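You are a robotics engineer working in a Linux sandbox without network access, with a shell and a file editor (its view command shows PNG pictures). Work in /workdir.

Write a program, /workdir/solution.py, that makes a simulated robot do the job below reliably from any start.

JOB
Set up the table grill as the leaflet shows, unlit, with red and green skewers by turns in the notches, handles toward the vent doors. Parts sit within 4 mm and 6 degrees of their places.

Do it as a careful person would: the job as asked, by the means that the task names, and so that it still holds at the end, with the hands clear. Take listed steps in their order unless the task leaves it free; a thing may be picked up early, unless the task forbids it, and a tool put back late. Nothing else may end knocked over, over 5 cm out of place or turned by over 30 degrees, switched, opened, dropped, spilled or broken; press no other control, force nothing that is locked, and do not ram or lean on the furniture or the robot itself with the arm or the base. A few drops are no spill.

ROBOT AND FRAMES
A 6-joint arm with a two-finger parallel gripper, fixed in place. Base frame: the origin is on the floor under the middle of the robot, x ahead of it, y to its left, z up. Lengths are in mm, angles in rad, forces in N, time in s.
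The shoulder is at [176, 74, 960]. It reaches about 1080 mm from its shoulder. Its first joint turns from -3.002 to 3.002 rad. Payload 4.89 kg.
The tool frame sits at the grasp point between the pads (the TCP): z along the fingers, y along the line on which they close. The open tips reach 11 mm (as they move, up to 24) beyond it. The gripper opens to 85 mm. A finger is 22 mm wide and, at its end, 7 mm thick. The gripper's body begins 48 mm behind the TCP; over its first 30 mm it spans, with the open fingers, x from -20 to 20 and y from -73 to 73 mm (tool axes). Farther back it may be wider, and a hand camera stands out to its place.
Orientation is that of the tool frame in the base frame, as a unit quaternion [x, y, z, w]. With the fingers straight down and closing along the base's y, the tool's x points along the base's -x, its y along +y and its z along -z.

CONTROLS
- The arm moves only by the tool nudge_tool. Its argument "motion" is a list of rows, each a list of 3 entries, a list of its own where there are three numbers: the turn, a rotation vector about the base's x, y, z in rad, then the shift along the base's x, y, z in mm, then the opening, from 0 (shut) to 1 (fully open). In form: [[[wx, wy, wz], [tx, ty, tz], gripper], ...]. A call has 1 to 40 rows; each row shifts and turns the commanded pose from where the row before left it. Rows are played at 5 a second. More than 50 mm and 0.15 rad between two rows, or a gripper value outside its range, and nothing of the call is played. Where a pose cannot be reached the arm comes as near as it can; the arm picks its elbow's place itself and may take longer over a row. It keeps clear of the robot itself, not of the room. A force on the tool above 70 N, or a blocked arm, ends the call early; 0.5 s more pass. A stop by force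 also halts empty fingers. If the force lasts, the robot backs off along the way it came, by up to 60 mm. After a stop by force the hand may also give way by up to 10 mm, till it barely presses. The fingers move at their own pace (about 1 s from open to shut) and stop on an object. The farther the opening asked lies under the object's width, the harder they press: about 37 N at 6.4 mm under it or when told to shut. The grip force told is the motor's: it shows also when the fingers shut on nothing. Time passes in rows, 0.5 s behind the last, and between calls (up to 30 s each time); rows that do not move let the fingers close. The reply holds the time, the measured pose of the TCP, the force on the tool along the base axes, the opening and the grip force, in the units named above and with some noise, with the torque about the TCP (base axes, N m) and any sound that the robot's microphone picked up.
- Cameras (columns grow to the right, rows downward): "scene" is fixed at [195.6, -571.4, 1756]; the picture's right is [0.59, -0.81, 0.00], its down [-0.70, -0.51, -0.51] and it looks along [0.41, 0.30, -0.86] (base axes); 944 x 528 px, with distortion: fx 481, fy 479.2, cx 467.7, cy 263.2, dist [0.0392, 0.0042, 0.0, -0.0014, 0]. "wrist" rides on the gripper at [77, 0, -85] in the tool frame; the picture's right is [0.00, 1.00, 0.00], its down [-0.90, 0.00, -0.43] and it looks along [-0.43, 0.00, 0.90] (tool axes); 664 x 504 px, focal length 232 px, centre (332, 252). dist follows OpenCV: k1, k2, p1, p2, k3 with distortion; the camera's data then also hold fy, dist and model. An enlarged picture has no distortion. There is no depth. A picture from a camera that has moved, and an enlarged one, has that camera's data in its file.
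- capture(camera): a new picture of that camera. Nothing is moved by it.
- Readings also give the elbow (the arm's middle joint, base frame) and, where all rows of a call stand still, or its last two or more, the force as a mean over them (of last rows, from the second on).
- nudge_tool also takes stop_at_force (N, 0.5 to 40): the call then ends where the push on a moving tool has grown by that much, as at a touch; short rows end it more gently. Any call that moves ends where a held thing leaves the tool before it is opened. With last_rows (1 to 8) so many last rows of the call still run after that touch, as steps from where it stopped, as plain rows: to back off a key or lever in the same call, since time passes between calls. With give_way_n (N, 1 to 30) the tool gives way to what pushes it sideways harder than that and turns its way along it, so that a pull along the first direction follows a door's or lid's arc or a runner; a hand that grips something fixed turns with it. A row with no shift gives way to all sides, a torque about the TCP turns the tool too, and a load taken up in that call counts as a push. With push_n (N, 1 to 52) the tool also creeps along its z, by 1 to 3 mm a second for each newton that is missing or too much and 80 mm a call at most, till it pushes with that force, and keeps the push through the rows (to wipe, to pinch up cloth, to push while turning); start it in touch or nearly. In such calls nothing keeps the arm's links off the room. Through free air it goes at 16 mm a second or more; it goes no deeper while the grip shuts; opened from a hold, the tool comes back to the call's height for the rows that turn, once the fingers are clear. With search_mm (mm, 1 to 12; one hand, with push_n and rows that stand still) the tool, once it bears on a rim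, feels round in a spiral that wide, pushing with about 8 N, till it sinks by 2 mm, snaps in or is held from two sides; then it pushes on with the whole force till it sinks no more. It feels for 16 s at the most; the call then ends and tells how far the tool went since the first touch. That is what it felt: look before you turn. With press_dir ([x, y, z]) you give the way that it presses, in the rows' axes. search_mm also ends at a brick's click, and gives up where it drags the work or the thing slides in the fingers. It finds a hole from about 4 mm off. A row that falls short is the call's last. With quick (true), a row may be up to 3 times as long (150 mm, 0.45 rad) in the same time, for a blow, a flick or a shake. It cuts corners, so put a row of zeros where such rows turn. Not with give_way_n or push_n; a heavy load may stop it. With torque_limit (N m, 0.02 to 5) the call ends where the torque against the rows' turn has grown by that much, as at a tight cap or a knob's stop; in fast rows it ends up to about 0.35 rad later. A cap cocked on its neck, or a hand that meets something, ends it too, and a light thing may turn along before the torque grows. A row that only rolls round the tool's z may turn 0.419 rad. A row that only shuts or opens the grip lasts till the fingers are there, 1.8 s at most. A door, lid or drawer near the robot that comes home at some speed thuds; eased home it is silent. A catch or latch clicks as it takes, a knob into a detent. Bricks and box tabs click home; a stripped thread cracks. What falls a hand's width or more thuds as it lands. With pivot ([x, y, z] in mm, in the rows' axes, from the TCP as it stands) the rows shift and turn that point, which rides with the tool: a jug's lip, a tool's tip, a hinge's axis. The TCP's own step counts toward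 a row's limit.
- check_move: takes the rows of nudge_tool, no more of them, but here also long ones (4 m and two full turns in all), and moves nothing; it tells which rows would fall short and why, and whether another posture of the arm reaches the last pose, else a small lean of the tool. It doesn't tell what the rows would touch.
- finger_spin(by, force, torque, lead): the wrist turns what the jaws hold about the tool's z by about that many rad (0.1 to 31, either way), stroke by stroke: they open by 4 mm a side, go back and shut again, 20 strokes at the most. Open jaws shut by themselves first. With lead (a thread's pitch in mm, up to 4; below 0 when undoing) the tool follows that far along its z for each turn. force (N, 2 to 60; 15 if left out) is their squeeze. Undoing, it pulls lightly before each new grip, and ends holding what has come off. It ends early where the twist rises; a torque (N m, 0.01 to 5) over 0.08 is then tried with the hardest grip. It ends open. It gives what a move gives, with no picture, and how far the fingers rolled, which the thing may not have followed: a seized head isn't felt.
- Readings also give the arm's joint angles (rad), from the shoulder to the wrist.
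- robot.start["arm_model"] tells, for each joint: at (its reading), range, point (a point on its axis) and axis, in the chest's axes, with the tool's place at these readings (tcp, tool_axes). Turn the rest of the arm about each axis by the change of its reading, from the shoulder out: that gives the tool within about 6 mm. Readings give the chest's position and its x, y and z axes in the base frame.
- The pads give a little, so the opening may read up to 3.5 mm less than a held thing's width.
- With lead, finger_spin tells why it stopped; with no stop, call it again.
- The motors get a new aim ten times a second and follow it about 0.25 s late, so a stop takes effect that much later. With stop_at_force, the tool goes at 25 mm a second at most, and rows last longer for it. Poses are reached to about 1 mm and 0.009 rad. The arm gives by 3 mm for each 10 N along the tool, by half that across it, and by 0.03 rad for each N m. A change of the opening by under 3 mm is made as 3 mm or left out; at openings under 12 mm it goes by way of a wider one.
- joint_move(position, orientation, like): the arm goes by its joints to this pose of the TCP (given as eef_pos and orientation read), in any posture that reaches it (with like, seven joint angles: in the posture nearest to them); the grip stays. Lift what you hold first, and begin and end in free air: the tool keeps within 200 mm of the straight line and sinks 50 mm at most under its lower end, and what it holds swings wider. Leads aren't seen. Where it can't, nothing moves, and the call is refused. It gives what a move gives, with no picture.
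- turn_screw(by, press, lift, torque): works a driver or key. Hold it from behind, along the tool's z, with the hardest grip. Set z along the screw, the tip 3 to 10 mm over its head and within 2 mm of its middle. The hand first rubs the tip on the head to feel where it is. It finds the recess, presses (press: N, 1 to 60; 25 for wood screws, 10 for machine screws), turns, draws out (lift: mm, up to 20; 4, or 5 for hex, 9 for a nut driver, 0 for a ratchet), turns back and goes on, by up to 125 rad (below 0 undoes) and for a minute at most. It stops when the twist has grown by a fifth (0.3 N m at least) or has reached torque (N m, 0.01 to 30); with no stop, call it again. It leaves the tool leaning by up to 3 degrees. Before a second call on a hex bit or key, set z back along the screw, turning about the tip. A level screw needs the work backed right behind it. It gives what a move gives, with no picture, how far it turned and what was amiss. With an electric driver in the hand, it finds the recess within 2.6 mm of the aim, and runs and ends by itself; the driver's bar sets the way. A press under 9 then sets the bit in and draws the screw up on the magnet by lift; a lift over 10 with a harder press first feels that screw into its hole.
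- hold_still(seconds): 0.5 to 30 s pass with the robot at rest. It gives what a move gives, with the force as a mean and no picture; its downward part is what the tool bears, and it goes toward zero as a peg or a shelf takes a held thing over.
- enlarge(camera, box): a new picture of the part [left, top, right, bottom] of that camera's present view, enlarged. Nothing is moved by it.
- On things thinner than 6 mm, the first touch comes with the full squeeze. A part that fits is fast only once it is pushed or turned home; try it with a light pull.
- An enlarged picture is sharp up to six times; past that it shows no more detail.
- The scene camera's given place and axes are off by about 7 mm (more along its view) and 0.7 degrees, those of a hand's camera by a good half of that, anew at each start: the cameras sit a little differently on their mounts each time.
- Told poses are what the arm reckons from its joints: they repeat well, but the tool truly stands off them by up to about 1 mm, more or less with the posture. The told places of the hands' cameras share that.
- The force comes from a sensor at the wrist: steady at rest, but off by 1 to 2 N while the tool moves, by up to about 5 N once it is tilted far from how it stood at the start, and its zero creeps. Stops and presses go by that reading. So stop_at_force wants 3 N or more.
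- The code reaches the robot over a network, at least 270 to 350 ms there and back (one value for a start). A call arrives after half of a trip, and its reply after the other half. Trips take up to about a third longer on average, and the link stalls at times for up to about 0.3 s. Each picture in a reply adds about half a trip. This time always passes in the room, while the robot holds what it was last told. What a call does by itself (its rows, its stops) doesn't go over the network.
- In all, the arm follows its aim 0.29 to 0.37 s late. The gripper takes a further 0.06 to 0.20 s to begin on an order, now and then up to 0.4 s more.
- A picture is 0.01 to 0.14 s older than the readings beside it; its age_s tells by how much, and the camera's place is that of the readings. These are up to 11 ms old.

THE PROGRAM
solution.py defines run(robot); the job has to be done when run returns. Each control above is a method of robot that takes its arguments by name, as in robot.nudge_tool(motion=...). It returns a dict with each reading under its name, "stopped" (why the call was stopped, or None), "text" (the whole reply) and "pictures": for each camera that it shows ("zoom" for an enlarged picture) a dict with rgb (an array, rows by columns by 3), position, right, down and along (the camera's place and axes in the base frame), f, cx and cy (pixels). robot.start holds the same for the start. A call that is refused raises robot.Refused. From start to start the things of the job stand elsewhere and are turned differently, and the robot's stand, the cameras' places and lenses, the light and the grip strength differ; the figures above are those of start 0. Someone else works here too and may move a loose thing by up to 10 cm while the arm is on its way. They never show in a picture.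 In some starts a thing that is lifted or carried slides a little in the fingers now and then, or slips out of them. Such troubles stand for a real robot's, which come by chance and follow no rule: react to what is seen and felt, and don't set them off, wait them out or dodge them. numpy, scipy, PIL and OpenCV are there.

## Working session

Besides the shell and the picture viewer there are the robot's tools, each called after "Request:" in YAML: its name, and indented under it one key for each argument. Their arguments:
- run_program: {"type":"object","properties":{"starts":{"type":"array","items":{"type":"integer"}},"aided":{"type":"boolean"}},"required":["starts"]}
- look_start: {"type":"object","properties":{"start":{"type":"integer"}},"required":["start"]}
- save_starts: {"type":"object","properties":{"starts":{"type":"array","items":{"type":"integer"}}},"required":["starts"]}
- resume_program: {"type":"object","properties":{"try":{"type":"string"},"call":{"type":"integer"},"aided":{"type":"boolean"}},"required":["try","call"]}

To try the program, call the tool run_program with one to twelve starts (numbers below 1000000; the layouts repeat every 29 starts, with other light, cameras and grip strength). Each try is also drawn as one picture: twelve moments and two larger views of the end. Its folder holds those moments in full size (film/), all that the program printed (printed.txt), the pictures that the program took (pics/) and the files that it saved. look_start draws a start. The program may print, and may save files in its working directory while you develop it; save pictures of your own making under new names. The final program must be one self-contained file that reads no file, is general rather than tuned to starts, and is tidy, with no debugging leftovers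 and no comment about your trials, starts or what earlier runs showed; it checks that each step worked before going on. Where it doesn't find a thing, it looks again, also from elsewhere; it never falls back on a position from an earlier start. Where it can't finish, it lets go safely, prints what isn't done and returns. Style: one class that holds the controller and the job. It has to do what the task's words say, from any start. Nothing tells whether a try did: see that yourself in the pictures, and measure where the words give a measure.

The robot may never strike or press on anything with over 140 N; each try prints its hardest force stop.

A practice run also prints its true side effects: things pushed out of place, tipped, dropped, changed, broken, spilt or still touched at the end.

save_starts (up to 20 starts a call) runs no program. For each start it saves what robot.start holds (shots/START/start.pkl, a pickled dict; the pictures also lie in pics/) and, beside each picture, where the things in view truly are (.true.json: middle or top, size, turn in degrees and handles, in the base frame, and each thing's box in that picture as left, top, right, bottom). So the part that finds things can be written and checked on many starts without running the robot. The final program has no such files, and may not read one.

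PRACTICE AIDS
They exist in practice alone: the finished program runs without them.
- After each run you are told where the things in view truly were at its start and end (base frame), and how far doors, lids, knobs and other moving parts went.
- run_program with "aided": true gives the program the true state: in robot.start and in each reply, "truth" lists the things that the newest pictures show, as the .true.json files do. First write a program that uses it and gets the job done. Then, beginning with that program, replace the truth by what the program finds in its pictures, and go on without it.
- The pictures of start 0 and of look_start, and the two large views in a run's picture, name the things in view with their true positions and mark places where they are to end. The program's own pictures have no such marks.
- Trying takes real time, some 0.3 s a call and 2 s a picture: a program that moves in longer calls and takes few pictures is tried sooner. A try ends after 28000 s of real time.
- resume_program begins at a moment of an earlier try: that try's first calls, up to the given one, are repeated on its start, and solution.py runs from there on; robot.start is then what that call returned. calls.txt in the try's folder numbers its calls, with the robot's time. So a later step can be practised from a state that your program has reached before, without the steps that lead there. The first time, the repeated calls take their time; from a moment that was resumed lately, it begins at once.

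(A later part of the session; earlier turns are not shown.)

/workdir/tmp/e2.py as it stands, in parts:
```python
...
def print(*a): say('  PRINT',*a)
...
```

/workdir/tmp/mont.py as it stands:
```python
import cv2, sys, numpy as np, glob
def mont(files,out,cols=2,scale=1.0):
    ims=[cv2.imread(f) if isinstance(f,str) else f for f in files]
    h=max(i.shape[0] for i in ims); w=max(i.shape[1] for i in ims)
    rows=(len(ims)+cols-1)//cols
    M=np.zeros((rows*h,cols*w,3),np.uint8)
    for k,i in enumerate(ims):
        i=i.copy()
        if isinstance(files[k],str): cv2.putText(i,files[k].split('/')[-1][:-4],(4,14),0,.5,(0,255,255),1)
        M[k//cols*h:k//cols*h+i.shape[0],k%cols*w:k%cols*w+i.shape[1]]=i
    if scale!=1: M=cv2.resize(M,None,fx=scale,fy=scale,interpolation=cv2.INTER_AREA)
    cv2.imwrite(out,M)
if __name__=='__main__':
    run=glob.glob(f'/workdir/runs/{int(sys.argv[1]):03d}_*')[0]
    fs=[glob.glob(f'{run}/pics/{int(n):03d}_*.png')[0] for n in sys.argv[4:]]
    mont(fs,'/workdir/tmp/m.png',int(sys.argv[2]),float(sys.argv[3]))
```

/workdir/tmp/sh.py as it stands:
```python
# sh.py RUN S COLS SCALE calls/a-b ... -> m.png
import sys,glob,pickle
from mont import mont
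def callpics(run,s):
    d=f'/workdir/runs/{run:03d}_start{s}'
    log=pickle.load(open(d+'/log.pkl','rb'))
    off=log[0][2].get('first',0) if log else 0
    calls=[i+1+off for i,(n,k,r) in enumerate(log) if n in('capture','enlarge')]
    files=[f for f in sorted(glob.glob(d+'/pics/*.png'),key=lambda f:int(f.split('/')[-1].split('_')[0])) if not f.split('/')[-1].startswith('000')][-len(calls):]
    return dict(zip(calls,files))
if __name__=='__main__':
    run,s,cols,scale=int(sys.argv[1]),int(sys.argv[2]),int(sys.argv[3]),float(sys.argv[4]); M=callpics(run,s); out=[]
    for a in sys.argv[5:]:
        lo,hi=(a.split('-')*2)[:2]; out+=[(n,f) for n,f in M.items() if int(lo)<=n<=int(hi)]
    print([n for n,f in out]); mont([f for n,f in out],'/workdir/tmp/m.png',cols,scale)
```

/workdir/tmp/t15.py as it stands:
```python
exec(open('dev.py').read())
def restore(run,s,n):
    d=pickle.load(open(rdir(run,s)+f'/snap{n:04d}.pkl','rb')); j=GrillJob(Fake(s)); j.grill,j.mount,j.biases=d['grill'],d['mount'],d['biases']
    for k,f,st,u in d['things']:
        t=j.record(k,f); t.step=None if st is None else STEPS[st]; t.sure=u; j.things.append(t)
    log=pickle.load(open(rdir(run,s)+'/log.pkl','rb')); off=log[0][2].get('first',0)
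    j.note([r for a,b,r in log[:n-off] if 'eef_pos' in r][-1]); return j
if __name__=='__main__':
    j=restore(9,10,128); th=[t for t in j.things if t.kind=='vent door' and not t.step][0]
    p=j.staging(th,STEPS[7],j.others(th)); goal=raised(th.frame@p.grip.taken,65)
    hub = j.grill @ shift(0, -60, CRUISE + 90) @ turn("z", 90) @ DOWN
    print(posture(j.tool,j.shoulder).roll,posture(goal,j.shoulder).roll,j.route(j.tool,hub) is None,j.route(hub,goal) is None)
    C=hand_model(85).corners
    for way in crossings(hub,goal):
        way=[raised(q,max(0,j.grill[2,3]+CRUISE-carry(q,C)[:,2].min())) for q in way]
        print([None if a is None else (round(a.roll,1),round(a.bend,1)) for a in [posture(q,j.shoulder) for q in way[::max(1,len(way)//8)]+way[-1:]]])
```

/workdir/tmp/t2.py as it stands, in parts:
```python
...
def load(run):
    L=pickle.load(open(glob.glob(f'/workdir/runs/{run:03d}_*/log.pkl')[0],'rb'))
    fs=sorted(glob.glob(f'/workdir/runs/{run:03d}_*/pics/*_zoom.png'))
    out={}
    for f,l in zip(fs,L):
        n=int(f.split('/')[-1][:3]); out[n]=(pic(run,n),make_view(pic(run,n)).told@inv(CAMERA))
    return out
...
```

Request:
run_program:
  starts: [28,25,57,54]
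  aided: true

```text
start 28: the program ran to its end; ended at 1219 s after 569 calls; force stops 0; side effects: none; picture: runs/031_start28/film.png
truly, at the start (base frame, mm): table grill middle [429.0, -559.0, 803.0], turned 178.0 degrees; ash pan middle [850.0, -587.0, 759.0], turned -13.0 degrees; fire grate middle [668.0, -568.0, 759.0], turned -92.0 degrees; glaze pot middle [648.0, -380.0, 774.0], turned -117.0 degrees; charcoal log middle [234.0, -393.0, 761.0], turned 149.0 degrees; charcoal log middle [170.0, -391.0, 761.0], turned 149.0 degrees; charcoal log middle [106.0, -389.0, 761.0], turned 149.0 degrees; charcoal log middle [42.0, -387.0, 761.0], turned 149.0 degrees; vent door middle [851.0, -341.0, 746.0], turned -83.0 degrees; vent door middle [742.0, -380.0, 760.0], turned 91.0 degrees; notched rail middle [435.0, -367.0, 759.0], turned 178.0 degrees; notched rail middle [433.0, -407.0, 759.0], turned 178.0 degrees; tuna skewer middle [253.0, -566.0, 758.0], turned 178.0 degrees; leek skewer middle [109.0, -561.0, 758.0], turned 178.0 degrees; leek skewer middle [61.0, -560.0, 758.0], turned 178.0 degrees; tuna skewer middle [157.0, -563.0, 758.0], turned 178.0 degrees
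truly, at the end (base frame, mm): table grill middle [429.0, -559.0, 803.0], turned 178.0 degrees; ash pan middle [429.0, -534.0, 787.0], turned 178.0 degrees; fire grate middle [430.0, -535.0, 809.0], turned 178.0 degrees; glaze pot middle [425.0, -642.0, 840.0], turned -155.0 degrees; charcoal log middle [486.0, -557.0, 816.0], turned 92.0 degrees; charcoal log middle [370.0, -553.0, 816.0], turned 92.0 degrees; charcoal log middle [487.0, -517.0, 816.0], turned 92.0 degrees; charcoal log middle [372.0, -512.0, 816.0], turned 92.0 degrees; vent door middle [492.0, -446.0, 800.0], turned 178.0 degrees; vent door middle [373.0, -442.0, 801.0], turned 178.0 degrees; notched rail middle [431.0, -488.0, 859.0], turned 178.0 degrees; notched rail middle [429.0, -581.0, 859.0], turned 178.0 degrees; tuna skewer middle [373.0, -512.0, 864.0], turned 179.0 degrees; leek skewer middle [487.0, -515.0, 864.0], turned 179.0 degrees; tuna skewer middle [525.0, -516.0, 864.0], turned 179.0 degrees; leek skewer middle [411.0, -512.0, 864.0], turned 179.0 degrees

start 25: the program ran to its end; ended at 1049 s after 495 calls; force stops 0; side effects: none; picture: runs/031_start25/film.png
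truly, at the start (base frame, mm): table grill middle [713.0, -146.0, 803.0], turned -136.0 degrees; ash pan middle [998.0, 123.0, 759.0], turned -46.0 degrees; fire grate middle [885.0, 21.0, 759.0], turned -46.0 degrees; glaze pot middle [710.0, 100.0, 774.0], turned -67.0 degrees; charcoal log middle [458.0, -170.0, 761.0], turned -167.0 degrees; charcoal log middle [412.0, -215.0, 761.0], turned -167.0 degrees; charcoal log middle [366.0, -260.0, 761.0], turned -167.0 degrees; charcoal log middle [320.0, -304.0, 761.0], turned -167.0 degrees; vent door middle [828.0, 268.0, 747.0], turned -177.0 degrees; vent door middle [799.0, 189.0, 775.0], turned -136.0 degrees; notched rail middle [579.0, -8.0, 759.0], turned -136.0 degrees; notched rail middle [593.0, -37.0, 759.0], turned 47.0 degrees; tuna skewer middle [596.0, -276.0, 758.0], turned -136.0 degrees; leek skewer middle [492.0, -377.0, 758.0], turned -136.0 degrees; tuna skewer middle [561.0, -310.0, 758.0], turned -136.0 degrees; leek skewer middle [476.0, -437.0, 758.0], turned -141.0 degrees
truly, at the end (base frame, mm): table grill middle [713.0, -146.0, 803.0], turned -136.0 degrees; ash pan middle [695.0, -129.0, 787.0], turned -136.0 degrees; fire grate middle [695.0, -128.0, 809.0], turned -136.0 degrees; glaze pot middle [770.0, -205.0, 840.0], turned -101.0 degrees; charcoal log middle [753.0, -101.0, 816.0], turned 145.0 degrees; charcoal log middle [669.0, -183.0, 816.0], turned 145.0 degrees; charcoal log middle [723.0, -73.0, 816.0], turned 145.0 degrees; charcoal log middle [639.0, -155.0, 816.0], turned 145.0 degrees; vent door middle [590.0, -105.0, 800.0], turned -136.0 degrees; vent door middle [676.0, -22.0, 800.0], turned -136.0 degrees; notched rail middle [664.0, -95.0, 859.0], turned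 -136.0 degrees; notched rail middle [728.0, -161.0, 859.0], turned 44.0 degrees; tuna skewer middle [640.0, -153.0, 864.0], turned -136.0 degrees; leek skewer middle [721.0, -72.0, 864.0], turned -136.0 degrees; tuna skewer middle [749.0, -46.0, 864.0], turned -136.0 degrees; leek skewer middle [667.0, -125.0, 864.0], turned -136.0 degrees

start 57: the program ran to its end; ended at 437 s after 205 calls; force stops 0; side effects: none; picture: runs/031_start57/film.png
truly, at the start (base frame, mm): table grill middle [429.0, -559.0, 803.0], turned 178.0 degrees; ash pan middle [850.0, -587.0, 759.0], turned -13.0 degrees; fire grate middle [668.0, -568.0, 759.0], turned -92.0 degrees; glaze pot middle [648.0, -380.0, 774.0], turned -117.0 degrees; charcoal log middle [234.0, -393.0, 761.0], turned 149.0 degrees; charcoal log middle [170.0, -391.0, 761.0], turned 149.0 degrees; charcoal log middle [106.0, -389.0, 761.0], turned 149.0 degrees; charcoal log middle [42.0, -387.0, 761.0], turned 149.0 degrees; vent door middle [851.0, -341.0, 746.0], turned -83.0 degrees; vent door middle [742.0, -380.0, 760.0], turned 91.0 degrees; notched rail middle [435.0, -367.0, 759.0], turned 178.0 degrees; notched rail middle [433.0, -407.0, 759.0], turned 178.0 degrees; tuna skewer middle [253.0, -566.0, 758.0], turned 178.0 degrees; leek skewer middle [109.0, -561.0, 758.0], turned 178.0 degrees; tuna skewer middle [205.0, -565.0, 758.0], turned 178.0 degrees; leek skewer middle [61.0, -560.0, 758.0], turned 178.0 degrees
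truly, at the end (base frame, mm): table grill middle [429.0, -559.0, 803.0], turned 178.0 degrees; ash pan middle [430.0, -536.0, 787.0], turned 178.0 degrees; fire grate middle [429.0, -535.0, 809.0], turned 178.0 degrees; glaze pot middle [648.0, -380.0, 774.0], turned -117.0 degrees; charcoal log middle [486.0, -558.0, 816.0], turned 122.0 degrees; charcoal log middle [370.0, -553.0, 816.0], turned 122.0 degrees; charcoal log middle [487.0, -516.0, 816.0], turned 122.0 degrees; charcoal log middle [42.0, -387.0, 761.0], turned 88.0 degrees; vent door middle [851.0, -341.0, 746.0], turned -83.0 degrees; vent door middle [742.0, -379.0, 760.0], turned 91.0 degrees; notched rail middle [435.0, -367.0, 759.0], turned 178.0 degrees; notched rail middle [433.0, -407.0, 759.0], turned 178.0 degrees; leek skewer middle [109.0, -561.0, 758.0], turned 178.0 degrees; tuna skewer middle [205.0, -565.0, 758.0], turned 178.0 degrees; leek skewer middle [61.0, -560.0, 758.0], turned 178.0 degrees; tuna skewer middle [157.0, -563.0, 758.0], turned 178.0 degrees

start 54: the program ran to its end; ended at 1391 s after 619 calls; force stops 0; side effects: none; picture: runs/031_start54/film.png
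truly, at the start (base frame, mm): table grill middle [713.0, -146.0, 803.0], turned -136.0 degrees; ash pan middle [998.0, 123.0, 759.0], turned -46.0 degrees; fire grate middle [885.0, 21.0, 759.0], turned -46.0 degrees; glaze pot middle [710.0, 100.0, 774.0], turned -67.0 degrees; charcoal log middle [458.0, -170.0, 761.0], turned -167.0 degrees; charcoal log middle [412.0, -215.0, 761.0], turned -167.0 degrees; charcoal log middle [366.0, -260.0, 761.0], turned -167.0 degrees; charcoal log middle [320.0, -304.0, 761.0], turned -167.0 degrees; vent door middle [828.0, 268.0, 747.0], turned -177.0 degrees; vent door middle [799.0, 189.0, 775.0], turned -136.0 degrees; notched rail middle [579.0, -8.0, 759.0], turned -136.0 degrees; notched rail middle [593.0, -37.0, 759.0], turned 47.0 degrees; tuna skewer middle [596.0, -276.0, 758.0], turned -136.0 degrees; leek skewer middle [492.0, -377.0, 758.0], turned -136.0 degrees; tuna skewer middle [561.0, -310.0, 758.0], turned -136.0 degrees; leek skewer middle [476.0, -437.0, 758.0], turned -141.0 degrees
truly, at the end (base frame, mm): table grill middle [713.0, -146.0, 803.0], turned -136.0 degrees; ash pan middle [697.0, -129.0, 787.0], turned -136.0 degrees; fire grate middle [696.0, -129.0, 809.0], turned -136.0 degrees; glaze pot middle [771.0, -206.0, 840.0], turned -102.0 degrees; charcoal log middle [752.0, -102.0, 816.0], turned 127.0 degrees; charcoal log middle [668.0, -183.0, 816.0], turned 127.0 degrees; charcoal log middle [725.0, -72.0, 816.0], turned 127.0 degrees; charcoal log middle [640.0, -155.0, 816.0], turned 127.0 degrees; vent door middle [590.0, -105.0, 801.0], turned -136.0 degrees; notched rail middle [664.0, -95.0, 859.0], turned -136.0 degrees; notched rail middle [728.0, -162.0, 859.0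], turned 44.0 degrees; tuna skewer middle [613.0, -262.0, 758.0], turned -142.0 degrees; tuna skewer middle [542.0, -217.0, 816.0], turned 151.0 degrees; leek skewer middle [476.0, -437.0, 758.0], turned -141.0 degrees; leek skewer middle [423.0, -444.0, 758.0], turned -136.0 degrees; grey heat board middle [682.0, -114.0, 755.0], turned -136.0 degrees
```

```bash
cd /workdir && for s in 28 25 57 54; do head -1 runs/031_start$s/dev.txt | cut -c1-330; done; grep -v "PRINT\|grill 0\.\|regard" runs/031_start57/dev.txt | tail -42 | head -14 | cut -c1-170; echo; grep "plan" runs/031_start28/dev.txt | sed -n 6,7p; grep -h VERDICT runs/031_start2[58]/dev.txt; echo; awk '/INSTALL red/{f=1} f' runs/031_start54/dev.txt | grep -v "PRINT\|grill 0\.\|regard\|approach\|picked" | cut -c1-160 | head -36
```

```text
swing [-1.84  1.46] ["would fall short: row 22, 23, 24, 25, 26, 27, 28, 29, 30, 31, 32, 33, 34, 35, 36, 37, 38, 39 (row 22: the arm would meet the robot's body; short by 18", "would fall short: row 25, 26, 27, 28, 29, 30, 31, 32, 33, 34, 35, 36, 37, 38, 39 (row 25: the arm would meet the robot's body; short by 36.0 mm and 0."]
swing [-1.96  2.05] ["would fall short: row 18, 19, 20, 21, 22, 23, 24, 25, 26, 27, 28, 29, 30, 31, 32, 33, 34, 35, 36, 37, 38, 39 (row 18: the arm would meet the robot's b", "would fall short: row 33, 34, 35, 36, 37, 38, 39 (row 33: the arm would meet the robot's body; short by 47.0 mm and 0.087 rad; another posture of the "]
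swing [-1.99  1.8 ] ['would fall short: row 16, 17, 18, 19, 20, 21, 22, 23, 24, 25, 26, 27, 28, 29, 30, 31, 32, 33, 34, 35, 36, 37, 38, 39 (row 16: the arm would meet the r', "would fall short: row 31, 32, 33, 34, 35, 36, 37, 38, 39 (row 31: the arm would meet the robot's body; short by 50.0 mm and 0.105 rad; another posture"]
swing [-1.88  1.72] ["would fall short: row 27, 28, 29, 30, 31, 32, 33, 34, 35, 36, 37, 38, 39 (row 27: the arm would meet the robot's body; short by 4.0 mm and 0.017 rad; ", "would fall short: row 25, 26, 27, 28, 29, 30, 31, 32, 33, 34, 35, 36, 37, 38, 39 (row 25: the arm would meet the robot's body; short by 28.0 mm and 0."]
[151 t309]  lower False 46.4 went [ -0.1  -0.  -45.8] F [0.1, 0.1, 0.0] thing [ -57.4   -20.93   80.38    0.31    0.07 -179.87]
[158 t319]  seated log 1 True 0.51 [ 2.22  0.1  -0.03  0.01 -0.01  0.36]
[158 t319] INSTALL log [ 58.  -20.3]
[158 t319]  plan c6.8 w31 lean 0/0 roll -0.4/-1.2 in 6.3 out 2.0@32 lift 11 at [ 391.73 -135.78   13.4 ]
[160 t325]    SETBACK the arm didn't get there (None)
[160 t325] INSTALL log [ 58.  -20.3]
[162 t328]  locate [ 391.73 -135.78   13.4     0.     -0.     89.76] 0.78
[162 t328]    SETBACK the arm didn't get there (None)
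[162 t328] INSTALL log [ 58.  -20.3]
[164 t330]  locate [ 391.73 -135.78   13.4     0.     -0.     89.76] 0.78
[164 t330]    SETBACK the arm didn't get there (None)
[164 t330] INSTALL log [ 58.  -20.3]
[166 t333]  locate [ 391.73 -135.78   13.4     0.     -0.     89.76] 0.78
[166 t333]    SETBACK the arm didn't get there (None)

[140 t296]  plan c6.7 w31 lean 0/0 roll -0.2/-1.0 in 6.3 out 2.0@32 lift 11 at [ 328.53 -134.22   13.4 ]
[161 t342]  plan c6.0 w80 lean 20/20 roll 1.4/0.1 in 4.0 out 5.0@85 lift 0 at [ 392.69 -134.12   13.4 ]
VERDICT ash 1.1 | fir 1.1 | log 2.1 | log 0.9 | log 1.0 | log 1.5 | ven 0.6 | ven 0.5 | rai 0.8 | rai 0.5 | gla 0.9 | red 1.4 | gre 1.9 | red ? | gre 1.7 | red 1.0 | gre ?
VERDICT ash 0.6 | fir 1.0 | log 1.2 | log 1.2 | log 1.5 | log 0.7 | ven 0.8 | ven 0.8 | rai 1.1 | rai 0.2 | gla 1.0 | red 1.1 | gre 1.0 | red ? | gre 1.1 | red 1.4 | gre ?

[340 t668] INSTALL red skewer [-95.   0.]
[340 t668]  plan c2.0 w9 lean 0/0 roll 0.0/0.6 in 6.1 out 5.0@19 lift 0 at [223.07  58.89  10.  ]
    [350] stopped: stopped in row 11: the held thing left the tool; the commanded pose is now the measured one [-0.2, -1.0, 0.2] [0.12, -0.04, 0.0]
[350 t688]    SETBACK the red skewer slipped out of the fingers
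[350 t688] INSTALL red skewer [-95.   0.]
[361 t707]  stock green:0.75 green:0.75 red s:0.72 green:0.72 red s:0.58
[367 t724]  search_grill []
[373 t740]  search_grill []
[373 t740]  plan c2.0 w9 lean 0/0 roll -0.1/0.6 in 6.1 out 5.0@19 lift 0 at [271.08  58.83  10.  ]
[390 t771]  lower False 18.3 went [ -0.3   0.6 -16.6] F [-1.4, -0.3, 3.2] thing [-95.56   0.87 115.26   0.42   0.18  -0.09]
[395 t778]  seated red skewer 1 True 0.69 [ 0.2   1.05  0.03 -0.02  0.   -0.85]
[395 t778] INSTALL green skewer [-57.   0.]
[395 t778]  plan c2.0 w9 lean 0/0 roll -0.2/0.5 in 6.1 out 5.0@19 lift 0 at [318.85  58.52  10.  ]
[414 t811]  lower False 19.5 went [ -0.2   0.1 -19.3] F [0.5, -0.4, 1.0] thing [-56.99   0.53 113.35   0.19  -0.17  -0.14]
[419 t818]  seated green skewer 1 True 0.68 [-0.34  1.62  0.03 -0.01  0.   -0.66]
[419 t818] INSTALL red skewer [-19.   0.]
[429 t836]  stock green:0.75 green:0.73 red s:0.60
[435 t852]  search_grill []
[441 t868]  search_grill [(array([-57.31,   0.91, 115.69,  -0.3 ,   0.33,  -0.77]), np.float64(0.5))]
[445 t879]  locate [-57.6    0.3  114.97  -0.31   1.39  -0.59] 0.44
[449 t893]  locate [154.46  59.89  10.     0.     0.    -5.47] 0.66
[449 t893]    SETBACK found no way to take the red skewer
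[449 t893] INSTALL red skewer [-19.   0.]
[453 t904]  locate [-57.84   0.47 114.27  -0.62   0.77  -0.48] 0.37
[457 t915]  locate [154.47  59.56  10.     0.     0.    -5.45] 0.68
[461 t927]  locate [154.56  59.33  10.     0.     0.    -5.45] 0.68
[461 t927]    SETBACK found no way to take the red skewer
[461 t927] INSTALL red skewer [-19.   0.]
[465 t939]  locate [-57.19   0.69 116.25  -0.07  -0.18  -0.83] 0.39
[469 t953]  locate [154.5   59.44   8.99  -4.22   3.01  -4.43] 0.58
[473 t969]  locate [154.43  60.17   8.26  -4.31   3.38  -4.48] 0.57
[473 t969]    SETBACK found no way to take the red skewer
[473 t969] INSTALL red skewer [-19.   0.]
[477 t979]  locate [-57.43   0.42 114.93  -0.38   0.49  -0.64] 0.42
[481 t992]  locate [154.25  60.36  10.     0.     0.    -5.38] 0.7
[485 t1005]  locate [154.45  60.52  10.     0.     0.    -5.34] 0.69
```

```bash
cd /workdir && python3 - <<'E'
import pickle,glob
for d in sorted(glob.glob('runs/02[245]_*')+glob.glob('runs/031_*')):
    try: L=pickle.load(open(d+'/log.pkl','rb'))
    except Exception: continue
    m=[(i+1,[l for l in r['text'].split('\n') if 'out of reach' in l][0][45:130]) for i,(n,k,r) in enumerate(L) if 'out of reach' in r['text']]
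    if m: print(d,len(m),m[:2])
E
cd tmp; python3 - <<'E'
exec(open("t26.py").read().rsplit("if __name__",1)[0])
P=callpics(31,54); print([c for c in P if 350<c<450])
E
python3 sh.py 31 54 3 0.75 353 355 369 373 447 449
```

```text
runs/024_start98 2 [(414, "n: row 14 (row 14: the arm would meet the robot's body; short by 3.0 mm and 0.07 rad)"), (415, "n: row 1 (row 1: the arm would meet the robot's body; short by 4.0 mm and 0.105 rad)")]
runs/031_start57 19 [(159, "n: row 17 (row 17: the arm would meet the robot's body; short by 36.0 mm and 0.122 ra"), (160, "n: row 1 (row 1: the arm would meet the robot's body; short by 38.0 mm and 0.122 rad)")]
[353, 355, 357, 359, 361, 363, 365, 367, 369, 371, 373, 375, 384, 385, 395, 397, 406, 407, 419, 421, 423, 425, 427, 429, 431, 433, 435, 437, 439, 441, 443, 445, 447, 449]
[353, 355, 369, 373, 447, 449]
```

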